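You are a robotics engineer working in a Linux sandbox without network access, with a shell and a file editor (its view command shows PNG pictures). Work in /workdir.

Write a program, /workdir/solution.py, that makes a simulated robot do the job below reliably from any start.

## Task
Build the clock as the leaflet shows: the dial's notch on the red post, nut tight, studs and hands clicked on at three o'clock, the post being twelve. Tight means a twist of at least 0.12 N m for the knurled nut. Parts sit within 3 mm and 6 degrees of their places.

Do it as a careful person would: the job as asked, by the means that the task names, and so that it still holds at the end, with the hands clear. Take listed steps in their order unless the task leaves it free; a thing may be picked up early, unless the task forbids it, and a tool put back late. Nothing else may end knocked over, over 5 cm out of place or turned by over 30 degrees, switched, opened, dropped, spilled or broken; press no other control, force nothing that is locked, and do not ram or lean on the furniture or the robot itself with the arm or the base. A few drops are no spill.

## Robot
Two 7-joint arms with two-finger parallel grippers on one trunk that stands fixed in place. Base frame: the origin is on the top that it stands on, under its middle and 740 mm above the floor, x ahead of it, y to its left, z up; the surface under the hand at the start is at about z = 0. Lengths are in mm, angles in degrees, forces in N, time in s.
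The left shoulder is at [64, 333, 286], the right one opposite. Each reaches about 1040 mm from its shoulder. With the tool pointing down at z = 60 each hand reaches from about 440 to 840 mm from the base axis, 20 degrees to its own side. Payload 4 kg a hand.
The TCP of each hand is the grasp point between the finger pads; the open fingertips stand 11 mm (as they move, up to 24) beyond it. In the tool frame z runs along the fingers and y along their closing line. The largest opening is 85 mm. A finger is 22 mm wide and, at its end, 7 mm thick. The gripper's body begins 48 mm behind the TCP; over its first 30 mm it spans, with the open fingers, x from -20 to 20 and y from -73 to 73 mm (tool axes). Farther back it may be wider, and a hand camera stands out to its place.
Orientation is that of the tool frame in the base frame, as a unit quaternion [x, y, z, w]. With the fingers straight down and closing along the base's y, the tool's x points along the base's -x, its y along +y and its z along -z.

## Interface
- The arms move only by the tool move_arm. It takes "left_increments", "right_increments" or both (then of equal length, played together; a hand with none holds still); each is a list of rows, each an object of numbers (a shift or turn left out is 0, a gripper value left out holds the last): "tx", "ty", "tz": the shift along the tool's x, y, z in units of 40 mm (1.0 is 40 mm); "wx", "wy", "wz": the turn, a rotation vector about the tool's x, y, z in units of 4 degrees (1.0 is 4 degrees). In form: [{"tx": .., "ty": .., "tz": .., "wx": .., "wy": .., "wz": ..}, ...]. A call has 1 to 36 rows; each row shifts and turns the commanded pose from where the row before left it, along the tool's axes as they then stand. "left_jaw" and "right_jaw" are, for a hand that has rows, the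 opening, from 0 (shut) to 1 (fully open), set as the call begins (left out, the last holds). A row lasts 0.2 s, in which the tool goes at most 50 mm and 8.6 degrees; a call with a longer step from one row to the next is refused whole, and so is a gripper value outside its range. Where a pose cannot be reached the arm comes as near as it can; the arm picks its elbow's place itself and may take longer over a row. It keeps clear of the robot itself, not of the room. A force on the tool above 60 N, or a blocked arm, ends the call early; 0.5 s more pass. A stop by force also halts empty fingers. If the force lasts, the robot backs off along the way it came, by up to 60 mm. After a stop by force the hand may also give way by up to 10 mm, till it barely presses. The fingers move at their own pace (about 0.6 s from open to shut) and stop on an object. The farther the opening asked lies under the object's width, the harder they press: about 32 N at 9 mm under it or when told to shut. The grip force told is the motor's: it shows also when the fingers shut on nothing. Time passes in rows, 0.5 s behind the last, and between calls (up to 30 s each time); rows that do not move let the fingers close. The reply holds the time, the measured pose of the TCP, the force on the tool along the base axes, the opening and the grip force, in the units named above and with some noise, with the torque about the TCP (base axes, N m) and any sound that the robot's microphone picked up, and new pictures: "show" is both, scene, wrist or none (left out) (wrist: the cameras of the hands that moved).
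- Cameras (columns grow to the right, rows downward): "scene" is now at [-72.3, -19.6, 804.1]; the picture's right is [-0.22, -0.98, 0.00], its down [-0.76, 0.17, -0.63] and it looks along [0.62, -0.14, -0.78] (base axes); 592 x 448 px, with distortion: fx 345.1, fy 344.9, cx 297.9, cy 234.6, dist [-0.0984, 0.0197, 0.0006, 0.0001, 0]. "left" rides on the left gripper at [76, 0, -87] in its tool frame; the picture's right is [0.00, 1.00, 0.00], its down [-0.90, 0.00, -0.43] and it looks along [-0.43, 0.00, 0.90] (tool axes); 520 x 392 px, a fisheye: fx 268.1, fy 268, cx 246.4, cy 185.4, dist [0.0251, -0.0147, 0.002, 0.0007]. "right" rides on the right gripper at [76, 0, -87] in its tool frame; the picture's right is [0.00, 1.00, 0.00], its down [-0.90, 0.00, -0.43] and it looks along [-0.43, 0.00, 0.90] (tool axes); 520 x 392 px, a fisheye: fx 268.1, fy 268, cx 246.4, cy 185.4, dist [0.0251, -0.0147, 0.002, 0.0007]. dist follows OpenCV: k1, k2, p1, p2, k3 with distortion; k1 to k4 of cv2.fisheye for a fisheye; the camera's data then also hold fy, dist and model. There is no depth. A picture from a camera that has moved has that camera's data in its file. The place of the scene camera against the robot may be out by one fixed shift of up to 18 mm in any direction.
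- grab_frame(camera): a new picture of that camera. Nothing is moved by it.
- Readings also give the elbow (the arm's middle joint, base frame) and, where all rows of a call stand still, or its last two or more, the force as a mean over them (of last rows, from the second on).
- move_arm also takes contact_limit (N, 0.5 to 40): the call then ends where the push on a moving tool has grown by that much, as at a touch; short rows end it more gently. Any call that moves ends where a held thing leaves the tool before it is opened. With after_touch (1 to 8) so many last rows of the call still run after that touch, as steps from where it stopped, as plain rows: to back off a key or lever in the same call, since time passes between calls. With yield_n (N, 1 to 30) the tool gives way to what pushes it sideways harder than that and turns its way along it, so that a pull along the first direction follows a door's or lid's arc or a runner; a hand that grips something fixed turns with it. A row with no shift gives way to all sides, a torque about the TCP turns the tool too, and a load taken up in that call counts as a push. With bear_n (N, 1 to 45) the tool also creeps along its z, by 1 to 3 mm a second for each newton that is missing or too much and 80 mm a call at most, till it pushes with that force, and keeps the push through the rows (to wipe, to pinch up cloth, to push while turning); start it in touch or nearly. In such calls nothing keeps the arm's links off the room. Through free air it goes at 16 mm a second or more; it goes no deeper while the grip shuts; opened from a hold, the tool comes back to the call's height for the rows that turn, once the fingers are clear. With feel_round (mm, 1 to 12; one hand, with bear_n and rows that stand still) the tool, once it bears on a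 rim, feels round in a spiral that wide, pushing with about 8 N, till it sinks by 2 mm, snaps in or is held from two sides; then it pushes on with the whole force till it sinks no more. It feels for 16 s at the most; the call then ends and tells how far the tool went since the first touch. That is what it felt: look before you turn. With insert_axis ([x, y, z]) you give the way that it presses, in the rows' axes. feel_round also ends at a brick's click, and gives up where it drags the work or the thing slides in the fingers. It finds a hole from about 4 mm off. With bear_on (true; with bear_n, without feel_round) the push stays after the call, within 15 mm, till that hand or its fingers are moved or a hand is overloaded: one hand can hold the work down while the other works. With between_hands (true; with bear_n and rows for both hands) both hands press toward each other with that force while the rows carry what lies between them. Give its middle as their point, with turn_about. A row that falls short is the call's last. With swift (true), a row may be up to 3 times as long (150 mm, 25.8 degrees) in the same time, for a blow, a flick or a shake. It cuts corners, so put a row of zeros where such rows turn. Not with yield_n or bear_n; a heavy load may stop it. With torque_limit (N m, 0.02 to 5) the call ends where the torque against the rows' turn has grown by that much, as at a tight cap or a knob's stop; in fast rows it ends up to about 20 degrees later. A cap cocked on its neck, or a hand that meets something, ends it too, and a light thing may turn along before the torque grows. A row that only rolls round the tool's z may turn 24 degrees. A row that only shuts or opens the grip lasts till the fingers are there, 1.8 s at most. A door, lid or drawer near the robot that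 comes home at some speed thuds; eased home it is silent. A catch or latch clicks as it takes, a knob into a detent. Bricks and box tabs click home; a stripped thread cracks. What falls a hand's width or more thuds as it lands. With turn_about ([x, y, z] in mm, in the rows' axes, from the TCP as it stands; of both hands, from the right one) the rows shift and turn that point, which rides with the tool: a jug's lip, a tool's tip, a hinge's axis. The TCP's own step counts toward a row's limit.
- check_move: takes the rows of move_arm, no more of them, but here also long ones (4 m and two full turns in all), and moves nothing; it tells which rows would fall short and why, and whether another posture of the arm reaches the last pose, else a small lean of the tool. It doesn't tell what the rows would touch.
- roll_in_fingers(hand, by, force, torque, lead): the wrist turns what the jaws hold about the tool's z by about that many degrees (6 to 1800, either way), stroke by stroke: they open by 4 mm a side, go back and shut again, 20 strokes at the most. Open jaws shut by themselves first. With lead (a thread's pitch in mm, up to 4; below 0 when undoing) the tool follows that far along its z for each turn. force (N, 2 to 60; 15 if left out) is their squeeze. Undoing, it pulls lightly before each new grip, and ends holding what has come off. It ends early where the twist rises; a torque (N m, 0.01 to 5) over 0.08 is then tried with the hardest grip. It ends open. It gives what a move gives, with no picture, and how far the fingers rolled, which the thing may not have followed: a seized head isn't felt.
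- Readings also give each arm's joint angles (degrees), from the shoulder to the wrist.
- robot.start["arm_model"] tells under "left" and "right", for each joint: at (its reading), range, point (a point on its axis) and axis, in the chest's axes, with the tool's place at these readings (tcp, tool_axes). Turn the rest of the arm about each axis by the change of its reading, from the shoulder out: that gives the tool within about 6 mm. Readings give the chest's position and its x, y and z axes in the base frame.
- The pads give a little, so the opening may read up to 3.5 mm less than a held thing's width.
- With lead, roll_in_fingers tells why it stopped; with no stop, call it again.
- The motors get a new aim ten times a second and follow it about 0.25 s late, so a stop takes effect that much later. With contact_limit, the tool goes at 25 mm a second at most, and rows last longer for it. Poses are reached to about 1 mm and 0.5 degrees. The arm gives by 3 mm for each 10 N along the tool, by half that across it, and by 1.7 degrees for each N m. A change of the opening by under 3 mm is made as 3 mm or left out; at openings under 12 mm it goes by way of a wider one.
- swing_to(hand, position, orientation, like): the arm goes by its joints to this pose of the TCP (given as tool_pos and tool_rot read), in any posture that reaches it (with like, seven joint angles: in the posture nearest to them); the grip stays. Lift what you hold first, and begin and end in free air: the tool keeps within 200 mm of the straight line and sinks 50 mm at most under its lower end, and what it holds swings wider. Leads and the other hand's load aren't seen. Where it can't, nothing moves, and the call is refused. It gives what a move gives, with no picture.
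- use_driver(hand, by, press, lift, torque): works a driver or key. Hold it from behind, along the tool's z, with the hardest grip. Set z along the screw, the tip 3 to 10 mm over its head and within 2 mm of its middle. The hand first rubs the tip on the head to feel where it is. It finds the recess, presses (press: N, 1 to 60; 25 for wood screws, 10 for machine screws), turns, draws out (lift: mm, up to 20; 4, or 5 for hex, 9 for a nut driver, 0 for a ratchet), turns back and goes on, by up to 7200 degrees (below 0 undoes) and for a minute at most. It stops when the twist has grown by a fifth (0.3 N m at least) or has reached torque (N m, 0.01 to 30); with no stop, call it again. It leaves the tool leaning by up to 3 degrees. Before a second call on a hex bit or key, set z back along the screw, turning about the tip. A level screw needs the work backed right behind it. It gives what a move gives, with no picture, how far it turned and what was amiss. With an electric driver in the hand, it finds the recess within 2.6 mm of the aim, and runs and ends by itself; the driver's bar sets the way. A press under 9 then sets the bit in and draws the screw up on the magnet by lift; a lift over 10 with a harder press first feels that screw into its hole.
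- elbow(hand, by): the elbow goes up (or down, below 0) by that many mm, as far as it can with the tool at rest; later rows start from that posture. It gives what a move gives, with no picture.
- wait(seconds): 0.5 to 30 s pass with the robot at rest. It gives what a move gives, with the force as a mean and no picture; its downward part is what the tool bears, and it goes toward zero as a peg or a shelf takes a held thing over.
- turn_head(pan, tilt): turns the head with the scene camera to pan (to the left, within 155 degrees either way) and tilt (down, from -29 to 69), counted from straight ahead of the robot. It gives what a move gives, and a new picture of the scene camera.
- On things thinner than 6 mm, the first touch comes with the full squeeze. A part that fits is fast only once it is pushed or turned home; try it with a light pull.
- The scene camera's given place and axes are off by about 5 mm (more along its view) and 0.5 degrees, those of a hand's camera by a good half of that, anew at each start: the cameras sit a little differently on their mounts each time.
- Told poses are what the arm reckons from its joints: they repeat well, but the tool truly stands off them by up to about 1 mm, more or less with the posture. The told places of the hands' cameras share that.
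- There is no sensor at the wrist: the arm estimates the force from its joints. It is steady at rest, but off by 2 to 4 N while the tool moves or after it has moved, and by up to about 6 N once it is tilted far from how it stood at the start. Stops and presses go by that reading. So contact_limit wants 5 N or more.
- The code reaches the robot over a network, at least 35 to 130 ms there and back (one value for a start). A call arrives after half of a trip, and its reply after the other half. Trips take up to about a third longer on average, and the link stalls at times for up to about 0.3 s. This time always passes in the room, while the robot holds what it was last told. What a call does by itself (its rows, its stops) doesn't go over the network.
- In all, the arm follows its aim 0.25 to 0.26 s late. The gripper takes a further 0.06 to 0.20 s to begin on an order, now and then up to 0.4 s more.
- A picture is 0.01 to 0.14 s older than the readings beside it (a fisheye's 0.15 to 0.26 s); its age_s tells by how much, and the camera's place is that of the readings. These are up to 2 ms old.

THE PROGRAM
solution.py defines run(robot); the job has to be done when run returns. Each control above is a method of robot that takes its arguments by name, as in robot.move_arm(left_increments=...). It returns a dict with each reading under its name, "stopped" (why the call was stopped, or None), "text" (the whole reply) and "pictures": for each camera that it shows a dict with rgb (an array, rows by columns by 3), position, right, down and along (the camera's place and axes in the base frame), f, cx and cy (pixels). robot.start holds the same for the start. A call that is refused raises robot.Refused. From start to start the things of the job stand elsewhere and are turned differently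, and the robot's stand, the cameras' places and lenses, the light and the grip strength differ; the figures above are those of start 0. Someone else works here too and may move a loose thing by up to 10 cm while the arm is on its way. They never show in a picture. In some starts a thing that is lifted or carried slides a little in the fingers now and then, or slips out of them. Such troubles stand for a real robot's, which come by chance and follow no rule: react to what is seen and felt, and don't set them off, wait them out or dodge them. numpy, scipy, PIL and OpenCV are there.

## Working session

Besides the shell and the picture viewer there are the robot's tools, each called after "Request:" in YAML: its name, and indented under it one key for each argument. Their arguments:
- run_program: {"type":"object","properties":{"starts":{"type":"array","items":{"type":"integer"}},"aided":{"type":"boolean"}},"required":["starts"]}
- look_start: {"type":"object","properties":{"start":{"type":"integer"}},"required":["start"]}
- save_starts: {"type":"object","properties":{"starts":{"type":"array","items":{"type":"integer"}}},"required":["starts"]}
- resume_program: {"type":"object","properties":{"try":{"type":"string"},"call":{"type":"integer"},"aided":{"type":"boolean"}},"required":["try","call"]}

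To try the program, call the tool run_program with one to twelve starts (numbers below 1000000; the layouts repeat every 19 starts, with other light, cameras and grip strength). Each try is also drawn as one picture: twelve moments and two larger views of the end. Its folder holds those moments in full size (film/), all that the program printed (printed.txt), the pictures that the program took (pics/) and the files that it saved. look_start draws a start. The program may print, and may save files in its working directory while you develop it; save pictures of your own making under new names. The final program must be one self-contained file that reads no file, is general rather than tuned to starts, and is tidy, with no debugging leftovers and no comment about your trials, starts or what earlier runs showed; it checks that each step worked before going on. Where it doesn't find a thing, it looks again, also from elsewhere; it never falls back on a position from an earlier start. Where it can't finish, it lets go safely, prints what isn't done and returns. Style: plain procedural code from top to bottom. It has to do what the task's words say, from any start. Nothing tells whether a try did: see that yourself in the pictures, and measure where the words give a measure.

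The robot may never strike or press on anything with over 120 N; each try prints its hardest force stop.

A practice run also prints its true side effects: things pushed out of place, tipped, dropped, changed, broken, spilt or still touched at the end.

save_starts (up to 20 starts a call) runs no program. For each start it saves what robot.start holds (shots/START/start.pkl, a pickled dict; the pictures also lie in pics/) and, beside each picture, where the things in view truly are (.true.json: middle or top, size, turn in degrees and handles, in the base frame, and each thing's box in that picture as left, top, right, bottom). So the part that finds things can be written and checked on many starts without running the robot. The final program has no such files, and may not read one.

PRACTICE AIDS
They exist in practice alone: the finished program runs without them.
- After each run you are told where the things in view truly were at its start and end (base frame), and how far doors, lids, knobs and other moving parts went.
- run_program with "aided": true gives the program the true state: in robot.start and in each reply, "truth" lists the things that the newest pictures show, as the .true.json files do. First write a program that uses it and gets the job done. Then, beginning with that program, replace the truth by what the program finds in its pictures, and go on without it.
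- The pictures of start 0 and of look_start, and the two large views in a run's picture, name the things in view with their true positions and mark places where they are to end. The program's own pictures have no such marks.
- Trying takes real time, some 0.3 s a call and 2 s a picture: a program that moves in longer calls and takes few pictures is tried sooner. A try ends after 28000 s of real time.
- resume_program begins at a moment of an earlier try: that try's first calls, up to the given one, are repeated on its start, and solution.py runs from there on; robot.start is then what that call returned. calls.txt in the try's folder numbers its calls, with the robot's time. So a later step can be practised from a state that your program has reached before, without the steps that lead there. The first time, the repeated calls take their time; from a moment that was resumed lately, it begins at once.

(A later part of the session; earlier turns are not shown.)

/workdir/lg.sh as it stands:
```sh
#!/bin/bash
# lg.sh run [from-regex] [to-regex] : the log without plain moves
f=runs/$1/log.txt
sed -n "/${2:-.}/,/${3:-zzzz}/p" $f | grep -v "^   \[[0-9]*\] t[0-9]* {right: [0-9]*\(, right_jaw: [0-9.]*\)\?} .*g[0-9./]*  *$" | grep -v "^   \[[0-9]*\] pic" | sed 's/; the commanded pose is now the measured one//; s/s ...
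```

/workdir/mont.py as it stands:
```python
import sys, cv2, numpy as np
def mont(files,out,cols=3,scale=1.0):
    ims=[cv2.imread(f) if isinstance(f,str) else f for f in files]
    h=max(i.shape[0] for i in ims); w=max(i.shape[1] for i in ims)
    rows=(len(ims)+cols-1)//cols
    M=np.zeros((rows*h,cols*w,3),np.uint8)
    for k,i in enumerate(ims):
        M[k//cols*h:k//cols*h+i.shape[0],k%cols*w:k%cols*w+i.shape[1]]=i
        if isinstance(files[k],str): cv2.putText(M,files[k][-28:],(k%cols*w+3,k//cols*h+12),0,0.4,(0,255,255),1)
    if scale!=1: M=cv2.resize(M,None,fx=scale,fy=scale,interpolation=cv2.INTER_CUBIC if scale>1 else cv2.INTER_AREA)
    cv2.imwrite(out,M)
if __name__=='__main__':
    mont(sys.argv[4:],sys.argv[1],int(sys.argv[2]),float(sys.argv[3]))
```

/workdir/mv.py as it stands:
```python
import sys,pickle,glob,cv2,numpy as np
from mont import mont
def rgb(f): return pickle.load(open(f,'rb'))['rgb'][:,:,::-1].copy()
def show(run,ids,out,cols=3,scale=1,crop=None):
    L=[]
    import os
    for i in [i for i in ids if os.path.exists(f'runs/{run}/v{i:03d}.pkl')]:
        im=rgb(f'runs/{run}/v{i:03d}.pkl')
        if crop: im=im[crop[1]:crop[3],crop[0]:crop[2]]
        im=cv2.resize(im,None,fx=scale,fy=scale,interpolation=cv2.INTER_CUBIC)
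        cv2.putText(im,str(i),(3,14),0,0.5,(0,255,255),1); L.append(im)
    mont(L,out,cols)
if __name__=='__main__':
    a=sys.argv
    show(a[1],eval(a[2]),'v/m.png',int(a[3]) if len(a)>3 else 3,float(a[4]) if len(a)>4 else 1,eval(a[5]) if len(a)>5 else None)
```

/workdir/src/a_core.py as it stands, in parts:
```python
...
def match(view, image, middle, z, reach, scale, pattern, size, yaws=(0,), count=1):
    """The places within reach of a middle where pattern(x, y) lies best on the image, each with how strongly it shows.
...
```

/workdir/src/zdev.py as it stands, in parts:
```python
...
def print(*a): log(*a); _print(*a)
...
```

Request:
run_program:
  starts: [40,42,43,44,46,47,48,49,51,52,53,54]
  aided: true

```text
start 40: the program ran to its end; ended at 694 s after 409 calls; force stops 0; side effects: none; picture: runs/023_start40/film.png
truly, at the start (base frame, mm): clock jig middle [591.0, -340.0, 38.0], turned 134.0 degrees; clock movement middle [660.0, -219.0, 30.0], turned 134.0 degrees; rubber washer middle [506.0, -80.0, 17.0], turned 134.0 degrees; poured dial middle [752.0, -496.0, 39.0], turned 99.0 degrees; brass washer middle [471.0, -44.0, 17.0], turned 134.0 degrees; knurled nut middle [501.0, -218.0, 10.0], turned -46.0 degrees; hour stud middle [540.0, -121.0, 13.0], turned 57.0 degrees; hour stud middle [446.0, -63.0, 13.0], turned -2.0 degrees; hour stud middle [476.0, -16.0, 13.0], turned 156.0 degrees; hour stud middle [364.0, -87.0, 13.0], turned -26.0 degrees; hour hand middle [425.0, -216.0, 21.0], turned 134.0 degrees; minute hand middle [379.0, -247.0, 21.0], turned 44.0 degrees; leaflet middle [472.0, -616.0, 133.0], turned 141.0 degrees; clock work board middle [611.0, -320.0, 18.0], turned 134.0 degrees
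truly, at the end (base frame, mm): clock jig middle [591.0, -340.0, 38.0], turned 134.0 degrees; clock movement middle [596.0, -335.0, 60.0], turned -46.0 degrees; rubber washer middle [595.0, -336.0, 54.0], turned 17.0 degrees; poured dial middle [596.0, -335.0, 58.0], turned 134.0 degrees; brass washer middle [595.0, -335.0, 62.0], turned 5.0 degrees; knurled nut middle [596.0, -335.0, 66.0], turned -90.0 degrees; hour stud middle [546.0, -384.0, 62.0], turned 60.0 degrees; hour stud middle [645.0, -287.0, 62.0], turned 172.0 degrees; hour stud middle [644.0, -385.0, 62.0], turned -171.0 degrees; hour stud middle [548.0, -286.0, 62.0], turned -122.0 degrees; hour hand middle [585.0, -325.0, 74.0], turned 135.0 degrees; minute hand middle [578.0, -352.0, 81.0], turned 134.0 degrees; clock work board middle [611.0, -320.0, 18.0], turned 134.0 degrees
all done

start 42: the program ran to its end; ended at 850 s after 518 calls; force stops 0; side effects: none; picture: runs/023_start42/film.png
truly, at the start (base frame, mm): clock jig middle [645.0, -472.0, 38.0], turned 135.0 degrees; clock movement middle [680.0, -309.0, 30.0], turned 43.0 degrees; rubber washer middle [557.0, -214.0, 17.0], turned 135.0 degrees; poured dial middle [808.0, -627.0, 39.0], turned 100.0 degrees; brass washer middle [522.0, -178.0, 17.0], turned 135.0 degrees; knurled nut middle [602.0, -361.0, 10.0], turned -148.0 degrees; hour stud middle [578.0, -266.0, 13.0], turned 80.0 degrees; hour stud middle [539.0, -174.0, 13.0], turned 161.0 degrees; hour stud middle [509.0, -224.0, 13.0], turned -88.0 degrees; hour stud middle [475.0, -177.0, 13.0], turned -171.0 degrees; hour hand middle [477.0, -351.0, 21.0], turned 135.0 degrees; minute hand middle [432.0, -383.0, 21.0], turned 45.0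 degrees; leaflet middle [425.0, -639.0, 133.0], turned 140.0 degrees; clock work board middle [665.0, -452.0, 18.0], turned 135.0 degrees
truly, at the end (base frame, mm): clock jig middle [645.0, -473.0, 38.0], turned 135.0 degrees; clock movement middle [650.0, -469.0, 60.0], turned -135.0 degrees; rubber washer middle [650.0, -469.0, 54.0], turned 159.0 degrees; poured dial middle [650.0, -469.0, 58.0], turned 135.0 degrees; brass washer middle [649.0, -469.0, 62.0], turned 157.0 degrees; knurled nut middle [650.0, -469.0, 66.0], turned -115.0 degrees; hour stud middle [601.0, -518.0, 62.0], turned 84.0 degrees; hour stud middle [601.0, -421.0, 62.0], turned -82.0 degrees; hour stud middle [699.0, -518.0, 62.0], turned 80.0 degrees; hour stud middle [698.0, -420.0, 62.0], turned 7.0 degrees; hour hand middle [640.0, -458.0, 74.0], turned 134.0 degrees; minute hand middle [633.0, -486.0, 81.0], turned 135.0 degrees; clock work board middle [665.0, -452.0, 18.0], turned 135.0 degrees; leaflet middle [425.0, -639.0, 133.0], turned 140.0 degrees
all done

start 43: the program ran to its end; ended at 953 s after 563 calls; force stops 0; side effects: none; picture: runs/023_start43/film.png
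truly, at the start (base frame, mm): clock jig middle [653.0, -436.0, 38.0], turned -129.0 degrees; clock movement middle [719.0, -251.0, 30.0], turned 122.0 degrees; rubber washer middle [592.0, -178.0, 17.0], turned 135.0 degrees; poured dial middle [843.0, -592.0, 39.0], turned 100.0 degrees; brass washer middle [557.0, -143.0, 17.0], turned 135.0 degrees; knurled nut middle [614.0, -288.0, 10.0], turned -87.0 degrees; hour stud middle [511.0, -259.0, 13.0], turned 140.0 degrees; hour stud middle [622.0, -150.0, 13.0], turned 108.0 degrees; hour stud middle [486.0, -225.0, 13.0], turned -39.0 degrees; hour stud middle [527.0, -118.0, 13.0], turned 17.0 degrees; hour hand middle [513.0, -315.0, 21.0], turned 135.0 degrees; minute hand middle [467.0, -347.0, 21.0], turned 45.0 degrees; leaflet middle [514.0, -680.0, 133.0], turned 138.0 degrees; clock work board middle [700.0, -417.0, 18.0], turned 135.0 degrees
truly, at the end (base frame, mm): clock jig middle [654.0, -436.0, 38.0], turned -129.0 degrees; clock movement middle [650.0, -433.0, 60.0], turned 51.0 degrees; poured dial middle [649.0, -432.0, 58.0], turned -129.0 degrees; brass washer middle [649.0, -432.0, 62.0], turned -9.0 degrees; knurled nut middle [650.0, -433.0, 66.0], turned -128.0 degrees; hour stud middle [606.0, -485.0, 62.0], turned 151.0 degrees; hour stud middle [703.0, -476.0, 62.0], turned 8.0 degrees; hour stud middle [693.0, -379.0, 62.0], turned 152.0 degrees; hour stud middle [596.0, -388.0, 62.0], turned -24.0 degrees; hour hand middle [640.0, -444.0, 74.0], turned -129.0 degrees; minute hand middle [668.0, -449.0, 81.0], turned -131.0 degrees; clock work board middle [701.0, -417.0, 18.0], turned 135.0 degrees; leaflet middle [514.0, -680.0, 133.0], turned 138.0 degrees
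all done

start 44: the program ran to its end; ended at 723 s after 424 calls; force stops 0; side effects: none; picture: runs/023_start44/film.png
truly, at the start (base frame, mm): clock jig middle [639.0, -385.0, 38.0], turned 135.0 degrees; clock movement middle [621.0, -163.0, 30.0], turned -171.0 degrees; rubber washer middle [549.0, -127.0, 17.0], turned 135.0 degrees; poured dial middle [803.0, -538.0, 39.0], turned 100.0 degrees; brass washer middle [513.0, -92.0, 17.0], turned 135.0 degrees; knurled nut middle [523.0, -245.0, 10.0], turned -86.0 degrees; hour stud middle [535.0, -187.0, 13.0], turned 91.0 degrees; hour stud middle [424.0, -190.0, 13.0], turned -129.0 degrees; hour stud middle [520.0, -153.0, 13.0], turned 124.0 degrees; hour stud middle [398.0, -114.0, 13.0], turned -101.0 degrees; hour hand middle [470.0, -264.0, 21.0], turned 135.0 degrees; minute hand middle [425.0, -297.0, 21.0], turned 45.0 degrees; leaflet middle [400.0, -553.0, 133.0], turned 135.0 degrees; clock work board middle [659.0, -364.0, 18.0], turned 135.0 degrees
truly, at the end (base frame, mm): clock jig middle [639.0, -385.0, 38.0], turned 135.0 degrees; clock movement middle [644.0, -381.0, 60.0], turned 45.0 degrees; rubber washer middle [644.0, -381.0, 54.0], turned 11.0 degrees; poured dial middle [645.0, -381.0, 58.0], turned 135.0 degrees; brass washer middle [644.0, -381.0, 62.0], turned -6.0 degrees; knurled nut middle [644.0, -381.0, 66.0], turned -151.0 degrees; hour stud middle [596.0, -332.0, 62.0], turned 7.0 degrees; hour stud middle [694.0, -332.0, 62.0], turned 46.0 degrees; hour stud middle [693.0, -430.0, 62.0], turned -113.0 degrees; hour stud middle [596.0, -430.0, 62.0], turned -116.0 degrees; hour hand middle [634.0, -371.0, 74.0], turned 136.0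 degrees; minute hand middle [627.0, -398.0, 81.0], turned 135.0 degrees; clock work board middle [659.0, -365.0, 18.0], turned 136.0 degrees; leaflet middle [400.0, -553.0, 133.0], turned 135.0 degrees
all done

start 46: the program ran to its end; ended at 718 s after 405 calls; force stops 0; side effects: none; picture: runs/023_start46/film.png
truly, at the start (base frame, mm): clock jig middle [680.0, -437.0, 38.0], turned 135.0 degrees; clock movement middle [393.0, -257.0, 30.0], turned 7.0 degrees; rubber washer middle [592.0, -178.0, 17.0], turned 135.0 degrees; poured dial middle [843.0, -592.0, 39.0], turned 100.0 degrees; brass washer middle [557.0, -143.0, 17.0], turned 135.0 degrees; knurled nut middle [614.0, -317.0, 10.0], turned -79.0 degrees; hour stud middle [652.0, -203.0, 13.0], turned -4.0 degrees; hour stud middle [530.0, -164.0, 13.0], turned 90.0 degrees; hour stud middle [549.0, -208.0, 13.0], turned 85.0 degrees; hour stud middle [494.0, -115.0, 13.0], turned 152.0 degrees; hour hand middle [513.0, -315.0, 21.0], turned 135.0 degrees; minute hand middle [467.0, -347.0, 21.0], turned 45.0 degrees; leaflet middle [509.0, -630.0, 133.0], turned 136.0 degrees; clock work board middle [700.0, -417.0, 18.0], turned 135.0 degrees
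truly, at the end (base frame, mm): clock jig middle [681.0, -437.0, 38.0], turned 135.0 degrees; clock movement middle [686.0, -433.0, 60.0], turned -135.0 degrees; rubber washer middle [685.0, -433.0, 54.0], turned 12.0 degrees; poured dial middle [685.0, -433.0, 58.0], turned 135.0 degrees; knurled nut middle [686.0, -433.0, 66.0], turned 179.0 degrees; hour stud middle [734.0, -481.0, 62.0], turned 92.0 degrees; hour stud middle [734.0, -384.0, 62.0], turned -97.0 degrees; hour stud middle [637.0, -482.0, 62.0], turned 81.0 degrees; hour stud middle [636.0, -384.0, 62.0], turned 49.0 degrees; hour hand middle [675.0, -423.0, 74.0], turned 136.0 degrees; minute hand middle [669.0, -450.0, 81.0], turned 135.0 degrees; clock work board middle [701.0, -417.0, 18.0], turned 135.0 degrees; leaflet middle [509.0, -630.0, 133.0], turned 136.0 degrees
all done

start 47: the program ran to its end; ended at 230 s after 158 calls; force stops 0; side effects: none; picture: runs/023_start47/film.png
truly, at the start (base frame, mm): clock jig middle [680.0, -437.0, 38.0], turned 135.0 degrees; clock movement middle [705.0, -234.0, 30.0], turned -15.0 degrees; rubber washer middle [592.0, -178.0, 17.0], turned 135.0 degrees; poured dial middle [843.0, -592.0, 39.0], turned 100.0 degrees; brass washer middle [557.0, -143.0, 17.0], turned 135.0 degrees; knurled nut middle [622.0, -337.0, 10.0], turned -9.0 degrees; hour stud middle [557.0, -280.0, 13.0], turned -157.0 degrees; hour stud middle [518.0, -266.0, 13.0], turned -77.0 degrees; hour stud middle [535.0, -186.0, 13.0], turned 73.0 degrees; hour stud middle [467.0, -95.0, 7.0], turned 85.0 degrees; hour hand middle [513.0, -315.0, 21.0], turned 135.0 degrees; minute hand middle [467.0, -347.0, 21.0], turned 45.0 degrees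; leaflet middle [496.0, -629.0, 133.0], turned 133.0 degrees
truly, at the end (base frame, mm): clock jig middle [680.0, -437.0, 38.0], turned 135.0 degrees; clock movement middle [684.0, -433.0, 60.0], turned 135.0 degrees; rubber washer middle [684.0, -433.0, 54.0], turned 14.0 degrees; poured dial middle [684.0, -433.0, 58.0], turned 135.0 degrees; brass washer middle [562.0, -140.0, 13.0], turned 134.0 degrees; knurled nut middle [622.0, -337.0, 10.0], turned -9.0 degrees; hour stud middle [557.0, -280.0, 13.0], turned -157.0 degrees; hour stud middle [518.0, -266.0, 13.0], turned -77.0 degrees; hour stud middle [535.0, -186.0, 13.0], turned 73.0 degrees; hour stud middle [467.0, -95.0, 7.0], turned 85.0 degrees; hour hand middle [513.0, -315.0, 21.0], turned 135.0 degrees; minute hand middle [467.0, -347.0, 21.0], turned 45.0 degrees; clock work board middle [700.0, -417.0, 18.0], turned 135.0 degrees; leaflet middle [496.0, -629.0, 133.0], turned 133.0 degrees
Stopped: the brass washer is nowhere in sight ['movement', 'rubber washer', 'dial']

start 48: the program ran to its end; ended at 158 s after 107 calls; force stops 0; side effects: none; picture: runs/023_start48/film.png
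truly, at the start (base frame, mm): clock jig middle [604.0, -354.0, 38.0], turned 135.0 degrees; clock movement middle [336.0, -86.0, 30.0], turned 33.0 degrees; rubber washer middle [515.0, -96.0, 17.0], turned 135.0 degrees; poured dial middle [768.0, -508.0, 39.0], turned 100.0 degrees; brass washer middle [480.0, -61.0, 17.0], turned 135.0 degrees; knurled nut middle [520.0, -280.0, 10.0], turned 27.0 degrees; hour stud middle [505.0, -135.0, 13.0], turned -108.0 degrees; hour stud middle [421.0, -164.0, 13.0], turned -153.0 degrees; hour stud middle [497.0, -60.0, 13.0], turned -43.0 degrees; hour stud middle [453.0, -75.0, 13.0], turned 38.0 degrees; hour hand middle [437.0, -233.0, 21.0], turned 135.0 degrees; minute hand middle [391.0, -265.0, 21.0], turned 45.0 degrees; leaflet middle [375.0, -531.0, 133.0], turned 131.0 degrees; clock work board middle [624.0, -334.0, 18.0], turned 135.0 degrees
truly, at the end (base frame, mm): clock jig middle [604.0, -354.0, 38.0], turned 135.0 degrees; clock movement middle [608.0, -351.0, 60.0], turned -135.0 degrees; rubber washer middle [608.0, -350.0, 54.0], turned 14.0 degrees; poured dial middle [645.0, -476.0, 35.0], turned 128.0 degrees; brass washer middle [480.0, -61.0, 17.0], turned 135.0 degrees; knurled nut middle [520.0, -280.0, 10.0], turned 27.0 degrees; hour stud middle [505.0, -135.0, 13.0], turned -108.0 degrees; hour stud middle [421.0, -164.0, 13.0], turned -153.0 degrees; hour stud middle [497.0, -60.0, 13.0], turned -43.0 degrees; hour stud middle [453.0, -75.0, 13.0], turned 38.0 degrees; hour hand middle [437.0, -233.0, 21.0], turned 135.0 degrees; minute hand middle [391.0, -265.0, 21.0], turned 45.0 degrees; clock work board middle [624.0, -334.0, 18.0], turned 135.0 degrees; leaflet middle [375.0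, -531.0, 133.0], turned 131.0 degrees
Stopped: the dial is not on the shaft ['movement', 'rubber washer']

start 49: the program ran to its end; ended at 134 s after 97 calls; force stops 0; side effects: none; picture: runs/023_start49/film.png
truly, at the start (base frame, mm): clock jig middle [666.0, -414.0, 38.0], turned 135.0 degrees; clock movement middle [790.0, -312.0, 30.0], turned 176.0 degrees; rubber washer middle [581.0, -155.0, 17.0], turned 135.0 degrees; poured dial middle [828.0, -570.0, 39.0], turned 100.0 degrees; brass washer middle [546.0, -119.0, 17.0], turned 135.0 degrees; knurled nut middle [562.0, -262.0, 10.0], turned -60.0 degrees; hour stud middle [533.0, -269.0, 13.0], turned -50.0 degrees; hour stud middle [503.0, -237.0, 13.0], turned -11.0 degrees; hour stud middle [520.0, -125.0, 13.0], turned 20.0 degrees; hour stud middle [456.0, -209.0, 13.0], turned -128.0 degrees; hour hand middle [500.0, -291.0, 21.0], turned 135.0 degrees; minute hand middle [454.0, -323.0, 21.0], turned 45.0 degrees; leaflet middle [502.0, -636.0, 133.0], turned 130.0 degrees
truly, at the end (base frame, mm): clock jig middle [666.0, -414.0, 38.0], turned 135.0 degrees; clock movement middle [670.0, -410.0, 60.0], turned -46.0 degrees; rubber washer middle [670.0, -410.0, 54.0], turned 24.0 degrees; poured dial middle [828.0, -568.0, 39.0], turned 133.0 degrees; brass washer middle [546.0, -119.0, 17.0], turned 135.0 degrees; knurled nut middle [562.0, -262.0, 10.0], turned -60.0 degrees; hour stud middle [533.0, -269.0, 13.0], turned -50.0 degrees; hour stud middle [503.0, -237.0, 13.0], turned -11.0 degrees; hour stud middle [520.0, -125.0, 13.0], turned 20.0 degrees; hour stud middle [456.0, -209.0, 13.0], turned -128.0 degrees; hour hand middle [500.0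, -291.0, 21.0], turned 135.0 degrees; minute hand middle [454.0, -323.0, 21.0], turned 45.0 degrees; clock work board middle [687.0, -394.0, 18.0], turned 135.0 degrees; leaflet middle [502.0, -636.0, 133.0], turned 130.0 degrees
Stopped: the dial is not on its pedestal ['movement', 'rubber washer']

start 51: the program ran to its end; ended at 701 s after 401 calls; force stops 0; side effects: none; picture: runs/023_start51/film.png
truly, at the start (base frame, mm): clock jig middle [609.0, -367.0, 38.0], turned 135.0 degrees; clock movement middle [543.0, -199.0, 30.0], turned 139.0 degrees; rubber washer middle [521.0, -108.0, 17.0], turned 135.0 degrees; poured dial middle [773.0, -521.0, 39.0], turned 100.0 degrees; brass washer middle [486.0, -72.0, 17.0], turned 135.0 degrees; knurled nut middle [491.0, -269.0, 10.0], turned -98.0 degrees; hour stud middle [445.0, -202.0, 13.0], turned -114.0 degrees; hour stud middle [467.0, -159.0, 19.0], turned -45.0 degrees; hour stud middle [429.0, -173.0, 13.0], turned 94.0 degrees; hour stud middle [338.0, -82.0, 7.0], turned 145.0 degrees; hour hand middle [442.0, -245.0, 21.0], turned 135.0 degrees; minute hand middle [396.0, -277.0, 21.0], turned 45.0 degrees; leaflet middle [378.0, -528.0, 133.0], turned 128.0 degrees; clock work board middle [629.0, -346.0, 18.0], turned 135.0 degrees
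truly, at the end (base frame, mm): clock jig middle [610.0, -367.0, 38.0], turned 135.0 degrees; clock movement middle [614.0, -362.0, 60.0], turned -45.0 degrees; rubber washer middle [614.0, -362.0, 54.0], turned 10.0 degrees; poured dial middle [614.0, -362.0, 58.0], turned 135.0 degrees; brass washer middle [614.0, -362.0, 62.0], turned -7.0 degrees; knurled nut middle [614.0, -362.0, 66.0], turned -132.0 degrees; hour stud middle [565.0, -411.0, 62.0], turned -108.0 degrees; hour stud middle [663.0, -313.0, 62.0], turned 147.0 degrees; hour stud middle [663.0, -411.0, 62.0], turned -170.0 degrees; hour stud middle [565.0, -313.0, 62.0], turned 52.0 degrees; hour hand middle [604.0, -352.0, 74.0], turned 136.0 degrees; minute hand middle [597.0, -378.0, 75.0], turned 134.0 degrees; clock work board middle [630.0, -346.0, 18.0], turned 135.0 degrees; leaflet middle [378.0, -528.0, 133.0], turned 128.0 degrees
Stopped: the minute hand is nowhere in sight ['movement', 'rubber washer', 'dial', 'brass washer', 'nut', 'studs', 'hour hand']

start 52: the program ran to its end; ended at 655 s after 376 calls; force stops 0; side effects: none; picture: runs/023_start52/film.png
truly, at the start (base frame, mm): clock jig middle [726.0, -394.0, 38.0], turned -46.0 degrees; clock movement middle [377.0, -269.0, 30.0], turned 80.0 degrees; rubber washer middle [592.0, -179.0, 17.0], turned 135.0 degrees; poured dial middle [843.0, -592.0, 39.0], turned 100.0 degrees; brass washer middle [557.0, -143.0, 17.0], turned 135.0 degrees; knurled nut middle [575.0, -319.0, 10.0], turned -28.0 degrees; hour stud middle [607.0, -243.0, 13.0], turned -14.0 degrees; hour stud middle [481.0, -214.0, 13.0], turned 24.0 degrees; hour stud middle [521.0, -168.0, 13.0], turned -43.0 degrees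; hour stud middle [436.0, -174.0, 13.0], turned -73.0 degrees; hour hand middle [513.0, -315.0, 21.0], turned 135.0 degrees; minute hand middle [467.0, -348.0, 21.0], turned 45.0 degrees; leaflet middle [440.0, -559.0, 133.0], turned 133.0 degrees; clock work board middle [700.0, -417.0, 18.0], turned 135.0 degrees
truly, at the end (base frame, mm): clock jig middle [727.0, -394.0, 38.0], turned -46.0 degrees; clock movement middle [723.0, -398.0, 60.0], turned 44.0 degrees; rubber washer middle [723.0, -399.0, 54.0], turned 10.0 degrees; poured dial middle [723.0, -398.0, 58.0], turned -46.0 degrees; brass washer middle [723.0, -398.0, 62.0], turned -21.0 degrees; knurled nut middle [723.0, -398.0, 66.0], turned -90.0 degrees; hour stud middle [673.0, -446.0, 62.0], turned -10.0 degrees; hour stud middle [772.0, -350.0, 62.0], turned 13.0 degrees; hour stud middle [771.0, -447.0, 62.0], turned -143.0 degrees; hour stud middle [675.0, -348.0, 62.0], turned -168.0 degrees; hour hand middle [733.0, -408.0, 74.0], turned -46.0 degrees; minute hand middle [740.0, -381.0, 81.0], turned -45.0 degrees; clock work board middle [700.0, -417.0, 18.0], turned 135.0 degrees; leaflet middle [440.0, -559.0, 133.0], turned 133.0 degrees
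all done

start 53: the program ran to its end; ended at 302 s after 155 calls; force stops 0; side effects: none; picture: runs/023_start53/film.png
truly, at the start (base frame, mm): clock jig middle [550.0, -377.0, 38.0], turned 44.0 degrees; clock movement middle [600.0, -150.0, 30.0], turned 116.0 degrees; rubber washer middle [522.0, -108.0, 17.0], turned 135.0 degrees; poured dial middle [773.0, -521.0, 39.0], turned 100.0 degrees; brass washer middle [486.0, -72.0, 17.0], turned 135.0 degrees; knurled nut middle [491.0, -259.0, 10.0], turned 66.0 degrees; hour stud middle [520.0, -166.0, 13.0], turned -153.0 degrees; hour stud middle [474.0, -121.0, 13.0], turned 58.0 degrees; hour stud middle [439.0, -167.0, 13.0], turned 31.0 degrees; hour stud middle [460.0, -59.0, 13.0], turned 149.0 degrees; hour hand middle [442.0, -244.0, 21.0], turned 135.0 degrees; minute hand middle [396.0, -277.0, 21.0], turned 45.0 degrees; leaflet middle [382.0, -505.0, 133.0], turned 132.0 degrees
truly, at the end (base frame, mm): clock jig middle [550.0, -377.0, 38.0], turned 44.0 degrees; clock movement middle [553.0, -381.0, 60.0], turned -136.0 degrees; rubber washer middle [553.0, -380.0, 54.0], turned 19.0 degrees; poured dial middle [773.0, -521.0, 39.0], turned 100.0 degrees; brass washer middle [486.0, -72.0, 17.0], turned 135.0 degrees; knurled nut middle [491.0, -259.0, 10.0], turned 66.0 degrees; hour stud middle [520.0, -166.0, 13.0], turned -153.0 degrees; hour stud middle [474.0, -121.0, 13.0], turned 58.0 degrees; hour stud middle [439.0, -167.0, 13.0], turned 31.0 degrees; hour stud middle [460.0, -59.0, 13.0], turned 149.0 degrees; hour hand middle [442.0, -244.0, 21.0], turned 135.0 degrees; minute hand middle [396.0, -277.0, 21.0], turned 45.0 degrees; clock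 work board middle [629.0, -346.0, 18.0], turned 135.0 degrees; leaflet middle [382.0, -505.0, 133.0], turned 132.0 degrees
Stopped: the dial could not be picked up ['movement', 'rubber washer']

start 54: the program ran to its end; ended at 752 s after 459 calls; force stops 0; side effects: none; picture: runs/023_start54/film.png
truly, at the start (base frame, mm): clock jig middle [645.0, -472.0, 38.0], turned 135.0 degrees; clock movement middle [629.0, -284.0, 30.0], turned -125.0 degrees; rubber washer middle [557.0, -214.0, 17.0], turned 135.0 degrees; poured dial middle [808.0, -627.0, 39.0], turned 100.0 degrees; brass washer middle [522.0, -178.0, 17.0], turned 135.0 degrees; knurled nut middle [568.0, -381.0, 10.0], turned -86.0 degrees; hour stud middle [479.0, -307.0, 13.0], turned 129.0 degrees; hour stud middle [438.0, -272.0, 13.0], turned -115.0 degrees; hour stud middle [477.0, -240.0, 19.0], turned -45.0 degrees; hour stud middle [361.0, -201.0, 7.0], turned 47.0 degrees; hour hand middle [477.0, -351.0, 21.0], turned 135.0 degrees; minute hand middle [432.0, -383.0, 21.0], turned 45.0 degrees; leaflet middle [441.0, -664.0, 133.0], turned 127.0 degrees; clock work board middle [665.0, -452.0, 18.0], turned 135.0 degrees
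truly, at the end (base frame, mm): clock jig middle [645.0, -473.0, 38.0], turned 135.0 degrees; clock movement middle [650.0, -469.0, 60.0], turned 45.0 degrees; rubber washer middle [649.0, -470.0, 54.0], turned 175.0 degrees; poured dial middle [650.0, -469.0, 58.0], turned 135.0 degrees; brass washer middle [650.0, -469.0, 62.0], turned 7.0 degrees; knurled nut middle [650.0, -469.0, 66.0], turned -79.0 degrees; hour stud middle [698.0, -518.0, 62.0], turned -133.0 degrees; hour stud middle [600.0, -517.0, 62.0], turned -109.0 degrees; hour stud middle [699.0, -421.0, 62.0], turned 141.0 degrees; hour stud middle [601.0, -420.0, 62.0], turned -51.0 degrees; hour hand middle [640.0, -459.0, 74.0], turned 133.0 degrees; minute hand middle [633.0, -486.0, 81.0], turned 135.0 degrees; clock work board middle [665.0, -453.0, 18.0], turned 135.0 degrees; leaflet middle [441.0, -664.0, 133.0], turned 127.0 degrees
all done
```

```bash
cd /workdir; echo 47; ./lg.sh 023_start47 'mark dial' | grep -v candidates | head -16; echo 48; ./lg.sh 023_start48 'mark rubber' | tail -22 | cut -c1-200; echo 49; ./lg.sh 023_start49 'mark rubber' | tail -8; echo 53;  ./lg.sh 023_start53 'mark rubber' | head -14
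```

```text
47
== mark dial call 103
  found nut [ 622.04 -337.33    8.07    0.  ] 0.7678571428571429
  found brass washer [ 557.14 -143.31   15.18    0.  ] 0.75
  grasp {'lean': 0, 'yaw': 320.0, 'offset': [0.0, 0.0, 22.7], 'tips': -1.5, 'entry': [0.0, -0.0, 0.0], 'room': 2.3, 'opening': 26} -40.00000000000002
  last look [ 0.51 -0.1   0.    0.  ] 0.9285714285714286
   [117] t177 {right: 3, cl: 6} p[557.4, -142.7, 45.7] e[0.1 0.6 0. ] F[-0.1, -0.7, -0.2] g25.9/0.0  
   [118] t178 {right: 3, cl: 6} p[557.4, -143.8, 39.4] e[ 0.1 -0.2  0.7] F[0.3, -0.1, -0.4] g25.9/0.1  
  found lying stud [ 560.53 -143.13    3.47  100.7 ] 0.20967741935483872
  found nut [ 622.05 -337.42    7.88    0.  ] 0.8214285714285714
  found lying stud [466.97 -96.66   1.78  76.32] 0.5967741935483871
  found lying stud [ 558.9  -279.3    10.99  206.77] 0.6290322580645161
  found lying stud [ 536.01 -186.51   11.32  116.6 ] 0.41935483870967744
  found lying stud [ 516.18 -264.79    5.31  312.91] 0.3548387096774194
Stopped: the brass washer is nowhere in sight ['movement', 'rubber washer', 'dial']
48
== mark rubber_washer call 77
  dial [ 768.86 -509.18   36.    190.23] 0.9595959595959596
  pinch rooms [15, 12, 6, 4, -6, -16, -20, -18, -6, 4]
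  dial way 290.1989376708194 final 288.17103735591184 missing 36.96941278018727
   [82] t112 {right: 11, cl: 5} p[774.8, -514.1, 55.5] e[-0.6 -0.6  8.3] F[-0.3, 0.8, 1.3] g85.2/0.6 STOP9: the force on the tool changed by as much as was asked; the commanded pose now lies
  dial [ 771.43 -508.7    36.    224.43] 0.9393939393939394
  pinch rooms [15, 12, 7, 6, -5, -15, -21, -20, -6, 4]
  dial way 290.1989376708194 final 288.17103735591184 missing 2.7681107662442628
   [90] t126 {right: 9, cl: 8} p[744.1, -434.1, 48.2] e[ 0.3 -0.5  0.3] F[-0.6, -0.7, 0.1] g32.4/0.0  
   [96] t138 {right: 3, cl: 5} p[578.6, -269.1, 107.9] e[1.1 0.2 0.3] F[-1.4, -0.4, -2.0] g6.0/43.4  
   [97] t139 {right: 3, cl: 5} p[578.1, -269.8, 102.2] e[ 1.  -0.3 -0.1] F[-1.5, -0.9, -1.9] g6.0/43.2  
   [98] t141 {right: 9, cl: 5} p[578.3, -269.7, 98.5] e[ 1.3 -0.4 18.1] F[-2.1, -1.0, -0.3] g6.0/43.3 STOP4: the force on the tool changed by as much as was asked; the commanded pose now lie
  dial lowered to [ 0.44 -0.27 83.11]
   [100] t145 {right: 12, cl: 10} p[565.4, -236.7, 97.8] e[-0.4  0.3 -0.7] F[-1.7, -0.1, -1.9] g17.9/0.0  
  dial on jig [  2.01  -4.29  49.88 355.93  -1.62   0.09] 0.06989247311827956
Stopped: the dial is not on the shaft ['movement', 'rubber washer']
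49
  dial [ 851.73 -543.82   36.    109.32] 0.13333333333333333
  dial [ 827.81 -568.68   36.    211.39] 0.9411764705882353
  pinch rooms [15, 10, 5, 4, -6, -15, -21, -17, -6, 4]
  dial way 289.3015849643816 final 287.26959406184153 missing 14.915928273234442
   [89] t122 {right: 11, cl: 5} p[831.5, -569.7, 56.2] e[0.1 0.6 7.4] F[0.2, -0.9, 1.1] g85.2/0.0 STOP10: the force on the tool changed by as much as was asked; the commanded pose now lies o
  dial [ 847.73 -541.31   36.    161.23] 0.08823529411764706
  dial [ 856.19 -622.93   36.    318.96] 0.06666666666666667
Stopped: the dial is not on its pedestal ['movement', 'rubber washer']
53
== mark rubber_washer call 68
  dial [ 771.84 -520.91   36.    190.16] 0.9595959595959596
  pinch rooms [35, 25, 21, 21, 21, 20, 5, -1, 2, 4]
  dial way 295.18512120484536 final 286.7388082224909 missing -47.97820309558921
   [73] t103 {right: 11, cl: 5} p[757.8, -513.2, 117.2] e[-21.8   6.3  70. ] F[-1.6, 0.1, -0.3] g85.2/0.0  
  dial [ 771.79 -521.24   36.    190.02] 0.9797979797979798
  pinch rooms [35, 25, 21, 21, 21, 20, 6, -1, 2, 4]
  dial way 295.18512120484536 final 286.7388082224909 missing -47.83322511555653
   [81] t124 {right: 11, cl: 5} p[760.3, -509.7, 124.6] e[-19.2  10.2  77.4] F[1.1, 0.3, 2.8] g85.2/0.0  
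  dial [ 771.67 -520.83   36.    189.99] 0.98989898989899
  pinch rooms [35, 25, 21, 21, 21, 20, 5, -1, 2, 4]
  dial way 295.18512120484536 final 286.7388082224909 missing -47.80604536928621
   [90] t146 {right: 11, cl: 5} p[760.0, -509.1, 126.3] e[-19.4  10.3  79.1] F[1.5, 1.4, 1.7] g85.2/0.0  
  dial [ 771.31 -520.74   36.    190.05] 0.9797979797979798
```

```bash
cd /workdir && ./lg.sh 023_start51 'mark hour_hand' | grep -v candidates | head -24; grep -h "in hand" runs/023_*/log.txt | python -c "
import sys,re,numpy as np
R={}
for l in sys.stdin:
    m=re.match(r'\s*in hand ([a-z ]+) \[(.*)\] (\S+) true (\S+)',l); R.setdefault(m.group(1),[]).append([*map(float,m.group(2).split()),float(m.group(3)),float(m.group(4))])
np.set_printoptions(linewidth=220,suppress=True,precision=1)
for k,r in R.items():
    r=np.array(r); print(k,len(r)); print('  fit ',r[:,0]); print('  true',r[:,3]); print('  share min',r[:,2].min().round(2), 'turn',r[:,1] if 'hand' in k else '')
"
```

```text
== mark hour_hand call 329
  found minute hand [ 413.91 -293.84   17.4   135.12] 0.9035087719298246
  grasp {'lean': 0, 'yaw': 0.0, 'offset': [0.0, 0.0, 25.5], 'tips': 1.2, 'entry': [-0.0, 0.0, 0.0], 'room': 50.0, 'opening': 22} -224.8786608943019
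  last look [ 0.05 -0.35  0.   -0.07] 0.8245614035087719
   [339] t619 {right: 3, cl: 6} p[414.5, -293.9, 50.7] e[0.5 0.3 0.2] F[0.2, -0.4, 1.2] g22.5/0.2  
   [340] t620 {right: 3, cl: 6} p[414.3, -293.8, 43.8] e[0.6 0.5 0.4] F[-0.2, 0.5, 1.6] g22.5/0.0  
   [342] t623 {right: 4} p[413.8, -294.0, 74.0] e[0.1 0.3 0.6] F[0.1, 0.0, -0.9] g1.5/0.1 STOP4: the held thing left the tool 
  found minute hand [ 415.   -293.98   18.36  141.76] 0.8596491228070176
  grasp {'lean': 0, 'yaw': 0.0, 'offset': [0.0, 0.0, 25.5], 'tips': 1.2, 'entry': [-0.0, 0.0, 0.0], 'room': 50.0, 'opening': 22} -218.23511194608065
  last look [-1.28  0.62  0.    0.03] 0.7719298245614035
   [350] t631 {right: 3, cl: 6} p[414.2, -293.7, 50.9] e[ 0.2 -0.3  0.2] F[1.3, -0.6, 2.0] g21.9/0.1  
   [351] t632 {right: 3, cl: 6} p[414.1, -293.3, 43.7] e[0.  0.1 0.2] F[0.9, -0.7, 2.2] g21.9/0.0  
  in hand minute hand [2.51 0.51] 0.425531914893617 true 22.936160918131744
  track [-0.14  0.52  0.    0.03] 0.9166666666666666
   [359] t644 {right: 3, cl: 5} p[616.1, -360.2, 112.3] e[-0.3  0.5 -0.1] F[1.4, 0.2, 0.0] g12.0/31.7  
   [360] t645 {right: 3, cl: 5} p[616.3, -360.1, 106.4] e[-0.3  0.6  0.7] F[1.6, -0.2, -0.3] g12.0/31.6  
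  lowered to [-0.07  0.21  2.6 ]
  pushed to [ 0.93  0.71 -2.2 ] [-0.5  0.2 13. ] False
  track [-0.18 -0.27  0.    0.02] 0.8571428571428571
  height minute hand [ 0.15 -0.2  -2.66 -4.26] 0.4107142857142857
  found minute hand [ 613.63 -363.03   67.45  223.48] 0.40350877192982454
  found hour hand [ 519.02 -358.22   16.32  299.48] 0.07777777777777778
  found hour hand [ 661.09 -286.98    1.33  146.33] 0.2222222222222222
  found minute hand [ 539.26 -495.9    -4.19  316.09] 0.1415929203539823
movement 12
  fit  [-0.1 -0.9  0.7  1.4  1.7 -0.2  0.6  0.   1.5 -0.5 -1.6 -1.6]
  true [-0.4 -0.7 -0.1  0.1  0.9 -1.1 -0.6 -0.7  0.4 -1.3 -1.7 -1.4]
  share min 0.76 turn 
rubber washer 12
  fit  [-1.9 -0.3  1.9 -1.8  0.  -3.5 -1.3 -2.7 -1.7 -3.2 -0.1 -0.4]
  true [ 0.   0.   1.2 -0.1 -0.4  0.  -1.   0.1  0.3 -0.5  0.7  0.3]
  share min 0.29 turn 
brass washer 8
  fit  [ 0.1  1.6  1.9 -1.7 -2.6 -2.1 -0.3  0. ]
  true [ 0.2  0.   0.6 -0.3 -1.5 -0.2 -1.3  0.2]
  share min 0.36 turn 
nut 8
  fit  [-1.1 -1.4 -0.1 -1.3 -2.6 -0.8  0.3 -0.9]
  true [-0.1 -1.4 -0.6  0.2 -1.5 -0.5 -0.2 -1. ]
  share min 0.29 turn 
stud 39
  fit  [ 0.2  1.   0.1 -0.2 -0.1  0.8  0.4 -0.1 -1.5  1.6 -0.3 -0.4 -1.9 -1.9 -0.4 -0.2 -0.2  0.  -0.2  1.6  0.   0.8  0.1  1.   0.8  0.5 -0.3 -0.1  0.7 -1.3 -0.2 -0.9 -0.8 -0.3 -1.1 -0.4 -1.1 -1.8 -1.7]
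  true [ 0.   0.3  0.4 -0.2 -0.1 -0.4 -0.7 -1.4 -0.4  1.4 -0.8 -0.6 -0.7 -0.6 -1.6 -0.7 -0.8 -0.8 -0.1  0.5 -0.4  0.3  0.3  0.9  0.4  0.  -1.2  0.1  0.6  0.   0.1  0.4 -0.3  0.4 -0.7 -1.1 -1.1 -1.7 -1.6]
  share min 0.29 turn 
hour hand 11
  fit  [ 0.2  0.1 -0.6 -0.2 -0.3 -0.8  0.4 -0.5  2.4  0.4 -0. ]
  true [14.6 13.7 13.8 14.3 14.5 14.2 13.9 14.4 15.9 14.  13.6]
  share min 0.51 turn [ 0.2 -0.5 -0.5  0.1 -0.1 -0.3 -0.8 -0.7 -0.5  0.4  1. ]
minute hand 8
  fit  [ 0.5  1.  -1.2  0.1 -0.5  2.5  1.2  0.6]
  true [24.9 24.  23.1 24.8 24.3 22.9 25.  23.8]
  share min 0.4 turn [ 0.5 -0.1  0.7  1.4  1.   0.5 -1.  -1.2]
```

```bash
cd /workdir && sed -n '/\[118\]/,/\[122\]/p' runs/023_start47/log.txt | cut -c1-200; echo; sed -n '/\[340\]/,/\[343\]/p;/\[351\]/,/\[368\]/p' runs/023_start51/log.txt | cut -c1-160;  grep -h "^pic \(7[4-9]\|8[0-9]\)" runs/023_start51/truth.txt | tr ';' '\n' | grep -E "^pic|minute" | sed 's/: clock.*//' | tr '\n' ' '; echo; sed -n '/\[6[6-9]\]/,/\[77\]/p' runs/023_start53/log.txt | cut -c1-160; sed -n '/^\[71\]/,/^\[72\]/p' runs/023_start53/texts.txt | grep -v "^left\|^chest" | cut -c1-400
```

```text
   [118] t178 {right: 3, cl: 6} p[557.4, -143.8, 39.4] e[ 0.1 -0.2  0.7] F[0.3, -0.1, -0.4] g25.9/0.1  
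   [119] t180 {right: 3, right_jaw: 0.08} p[560.1, -140.2, 41.2] e[2.8 3.4 2.5] F[4.8, 5.1, 0.5] g2.4/4.7  
   [120] t182 {right: 3, right_jaw: 0.31} p[560.4, -139.4, 41.0] e[3.1 4.2 2.3] F[0.4, -0.4, -1.1] g25.9/0.0  
   [121] t184 {right: 4} p[557.6, -143.7, 68.8] e[ 0.3 -0.1  0.1] F[-0.4, 0.0, -2.2] g25.9/0.1  
   [122] t188 {right: 17, right_jaw: 1.0} p[509.0, -202.3, 86.3] e[ 0.1 -0.3  0.3] F[-0.4, 0.1, -0.6] g85.0/0.1  

   [340] t620 {right: 3, cl: 6} p[414.3, -293.8, 43.8] e[0.6 0.5 0.4] F[-0.2, 0.5, 1.6] g22.5/0.0  
   [341] t622 {right: 3, right_jaw: 0.04} p[414.2, -293.7, 43.7] e[0.5 0.6 0.3] F[0.0, 0.6, 1.6] g12.0/33.9  
   [342] t623 {right: 4} p[413.8, -294.0, 74.0] e[0.1 0.3 0.6] F[0.1, 0.0, -0.9] g1.5/0.1 stopped in row 4 (right hand): the held thing left the tool; the comma
   [343] t625 {right: 8, right_jaw: 1.0} p[344.5, -263.1, 120.2] e[-0.1 -0.4  0.2] F[0.3, 0.3, 1.1] g85.2/0.0  
   [351] t632 {right: 3, cl: 6} p[414.1, -293.3, 43.7] e[0.  0.1 0.2] F[0.9, -0.7, 2.2] g21.9/0.0  
   [352] t634 {right: 3, right_jaw: 0.04} p[414.1, -293.0, 43.7] e[0.  0.4 0.2] F[0.8, -0.9, 1.4] g12.0/31.5  
   [353] t635 {right: 4} p[414.8, -293.2, 73.6] e[0.7 0.2 0.1] F[0.7, -1.0, -0.5] g12.0/31.1  
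   [354] t640 {right: 20} p[502.2, -250.1, 125.0] e[ 0.6 -0.6  0. ] F[0.0, -0.9, 0.2] g12.0/31.9  
   [355] pic 85 right ['bring_over', 'fetch']
  in hand minute hand [2.51 0.51] 0.425531914893617 true 22.936160918131744
   [356] t642 {right: 6} p[614.6, -362.4, 124.1] e[-0.1  0.2 -0.9] F[-0.1, 0.2, -0.4] g12.0/31.4  
   [357] pic 86 right ['bring_over', 'fetch']
  track [-0.14  0.52  0.    0.03] 0.9166666666666666
   [358] t642 {right: 1} p[616.3, -359.8, 118.6] e[-0.1  0.5  0.4] F[0.8, -0.1, -0.1] g12.0/31.7  
   [359] t644 {right: 3, cl: 5} p[616.1, -360.2, 112.3] e[-0.3  0.5 -0.1] F[1.4, 0.2, 0.0] g12.0/31.7  
   [360] t645 {right: 3, cl: 5} p[616.3, -360.1, 106.4] e[-0.3  0.6  0.7] F[1.6, -0.2, -0.3] g12.0/31.6  
  lowered to [-0.07  0.21  2.6 ]
   [361] t646 {right: 2} p[616.5, -360.1, 106.2] e[-0.1  0.6  2. ] F[1.8, -0.2, 1.5] g12.0/31.6  
   [362] t647 {right: 2} p[616.5, -360.1, 106.2] e[-0.1  0.6  3.5] F[0.9, -0.1, 3.8] g12.0/31.9  
   [363] t648 {right: 2} p[616.5, -360.0, 106.1] e[-0.1  0.7  4.9] F[-0.2, -0.1, 6.9] g12.0/31.6  
   [364] t648 {right: 2} p[616.6, -359.9, 105.5] e[0.  0.8 5.8] F[-0.6, 0.0, 8.0] g12.0/31.3  
   [365] t650 {right: 2} p[616.7, -359.9, 105.1] e[0.1 0.8 6.9] F[-1.1, 0.0, 9.6] g12.0/31.4  
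   [366] t650 {right: 2} p[616.7, -359.9, 105.0] e[0.1 0.8 8.3] F[-1.4, 1.0, 11.5] g12.0/31.4  
   [367] t651 {right: 2} p[616.8, -359.9, 104.3] e[0.2 0.8 9.1] F[-1.6, 1.1, 13.5] g12.0/31.7  
   [368] t652 {right: 2} p[617.2, -359.6, 102.7] e[0.6 1.1 9. ] F[-1.3, 1.6, 13.2] g12.0/31.3  
pic 74  minute hand [396.0, -277.0, 21.0] y45.0 t0 pic 75  minute hand [396.0, -277.0, 21.0] y45.0 t0 pic 76  minute hand [396.0, -277.0, 21.0] y45.0 t0 pic 77  minute hand [397.0, -277.0, 21.0] y45.0 t0 pic 78  minute hand [397.0, -277.0, 21.0] y45.0 t0 pic 79  minute hand [397.0, -277.0, 21.0] y45.0 t0 pic 80  minute hand [397.0, -277.0, 21.0] y45.0 t0 pic 81  minute hand [397.0, -277.0, 21.0] y45.0 t0 pic 82  minute hand [396.0, -279.0, 23.0] y52.0 t5 pic 83  minute hand [396.0, -279.0, 23.0] y52.0 t5 pic 84  minute hand [396.0, -279.0, 23.0] y52.0 t5 pic 85  minute hand [490.0, -269.0, 105.0] y149.0 t5 pic 86  minute hand [599.0, -378.0, 104.0] y135.0 t5 pic 87  minute hand [597.0, -378.0, 75.0] y134.0 t21 pic 88  minute hand [597.0, -378.0, 75.0] y134.0 t21 pic 89  minute hand [597.0, -378.0, 75.0] y134.0 t21 
   [66] t92 {right: 8, cl: 5} p[554.2, -380.5, 77.2] e[0.5 0.2 0.4] F[-0.7, -0.6, 2.1] g20.4/19.7  
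  threaded to 55.29947288989692 [0.54 0.09 3.3 ]
   [67] t93 {right: 3, right_jaw: 0.38} p[553.9, -380.6, 76.5] e[ 0.2  0.1 -0.3] F[0.5, -0.7, -0.7] g32.0/0.1  
   [68] t95 {right: 7} p[553.9, -380.5, 115.3] e[0.2 0.2 0.3] F[0.9, 0.5, -2.0] g32.0/0.1  
== mark rubber_washer call 68
   [69] t98 {right: 9, right_jaw: 1.0} p[690.3, -498.2, 170.0] e[-1.  -0.3  0. ] F[-0.8, 0.1, -0.9] g85.2/0.1  
   [70] pic 23 right ['sight_dial', 'fit_dial']
  dial [ 771.84 -520.91   36.    190.16] 0.9595959595959596
  pinch rooms [35, 25, 21, 21, 21, 20, 5, -1, 2, 4]
  dial way 295.18512120484536 final 286.7388082224909 missing -47.97820309558921
   [71] t100 {right: 7, right_jaw: 1.0} p[757.3, -513.5, 135.8] e[-22.3   6.   55.6] F[-0.4, 0.5, -0.6] g85.2/0.1  
   [72] t101 {right: 8} p[758.6, -513.5, 132.9] e[-21.    6.   70.7] F[-1.0, 1.0, 0.0] g85.2/0.1  
   [73] t103 {right: 11, cl: 5} p[757.8, -513.2, 117.2] e[-21.8   6.3  70. ] F[-1.6, 0.1, -0.3] g85.2/0.0  
   [74] t111 {right: 34} p[757.4, -505.7, 176.7] e[-22.2  13.8  63.7] F[0.5, -0.5, 0.0] g85.2/0.1  
   [75] t115 {right: 21} p[755.4, -511.5, 176.5] e[-22.4  14.5  63.5] F[0.1, 0.4, -2.3] g85.2/0.1  
   [76] t117 {right: 3} p[755.5, -512.5, 148.4] e[-22.3  13.5  63.2] F[-0.5, 0.4, 0.7] g85.2/0.0  
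   [77] t119 {right: 7, right_jaw: 1.0} p[668.7, -477.1, 231.0] e[-21.   21.8  61. ] F[0.4, 1.1, -0.7] g85.2/0.1  
[71] t: 99.8
right_tool_pos: [757.3, -513.5, 135.8]
right_tool_rot: [0.989, 0.034, 0.142, -0.003]
right_ft_force: [-0.4, 0.5, -0.6]
right_ft_torque: [-0.07, 0.16, -0.19]
right_finger_gap: 85.2
right_grip_force: 0.1
right_joint angles: [-175.2, -76.1, -87.0, 52.9, -93.5, 90.6, 52.1]
right_elbow: [468.0, -284.1, 381.0]
right hand out of reach, approached as far as the arm can: row 4 (row 4: joint 1 at its end (1 is at the shoulder); short by 26.0 mm and 7.0 degrees)
right joints allow a turn about the tool's z of: [220.0, -120.0]
head pan, tilt: [-25.0, 50.0]
[72] t: 100.6
```

```bash
cd /workdir && grep "pic" runs/023_start49/log.txt | tail -6; grep "pic" runs/023_start51/log.txt | grep -A7 "pick_up" | tail -22 | head -12; python - <<'E'
from mv import *
L=[rgb('runs/023_start49/v%03d.pkl'%i) for i in (21,22,23)]
mont(L,'v/m.png',3)
E
```

```text
   [65] pic 22 right ['settle', 'fit_washer']
   [76] pic 23 right ['sight_dial', 'fit_dial']
   [84] pic 24 right ['sight_dial', 'fit_dial']
   [86] pic 25 right ['sight_dial', 'fit_dial']
   [94] pic 26 right ['sight_dial', 'fit_dial']
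   [96] pic 27 right ['sight_dial', 'fit_dial']
   [281] pic 70 right ['bring_over', 'fetch']
   [297] pic 71 right ['look_out', 'guesses']
   [299] pic 72 right ['close_views', 'find']
   [301] pic 73 right ['close_views', 'find']
   [303] pic 74 right ['pick_up', 'fetch']
   [310] pic 75 right ['bring_over', 'fetch']
   [312] pic 76 right ['bring_over', 'fetch']
   [329] pic 77 right ['height_at', 'fit_hand']
   [331] pic 78 right ['look_out', 'guesses']
   [333] pic 79 right ['close_views', 'find']
   [335] pic 80 right ['close_views', 'find']
   [337] pic 81 right ['pick_up', 'fetch']
```

```bash
cd /workdir && python - <<'E'
from mv import *
L=[rgb('runs/023_start49/v%03d.pkl'%i) for i in (23,24,26)]+[rgb('runs/023_start51/v%03d.pkl'%i) for i in (84,85,87)]
mont(L,'v/m.png',3)
E
grep -h "joint angles" runs/023_start53/texts.txt | grep right | awk 'NR%4==1' | head -16 | cut -c21-; grep -c "out of reach" runs/023_*/texts.txt | tr '\n' ' ' | sed 's/runs.023_start//g; s/.texts.txt//g'
```

```text
[-69.7, -33.3, -31.9, 110.4, -17.1, 98.2, -140.3]
[-156.1, -45.2, -121.9, 89.1, -40.4, 68.4, -92.2]
[-120.9, -37.2, -117.3, 96.6, -35.3, 68.4, 58.6]
[-137.5, -59.5, -124.8, 76.9, -49.6, 68.7, 42.3]
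[-137.6, -62.4, -125.8, 77.6, -51.5, 66.1, 43.2]
[-168.5, -43.4, -146.2, 92.8, -29.1, 53.0, 166.8]
[-168.8, -45.6, -146.9, 93.4, -30.6, 50.7, 167.8]
[-119.3, -39.4, -113.6, 95.6, -38.2, 70.8, 59.4]
[-134.0, -49.6, -141.1, 91.2, -36.8, 52.6, 126.1]
[-133.3, -48.2, -139.8, 90.7, -36.1, 54.6, 125.5]
[-152.3, -54.2, -112.6, 91.7, -52.9, 70.6, 48.7]
[-153.3, -56.6, -115.3, 93.2, -55.2, 67.1, 50.0]
[-175.4, -77.2, -85.1, 52.6, -95.6, 91.6, 52.3]
[-170.3, -76.7, -82.9, 50.0, -83.9, 87.7, -3.1]
[-174.8, -75.5, -91.0, 53.1, -90.5, 87.8, 53.4]
[-169.9, -76.4, -82.6, 49.9, -83.9, 87.8, -2.1]
40:0 42:1 43:1 44:0 46:1 47:1 48:0 49:7 51:0 52:0 53:26 54:1 
```

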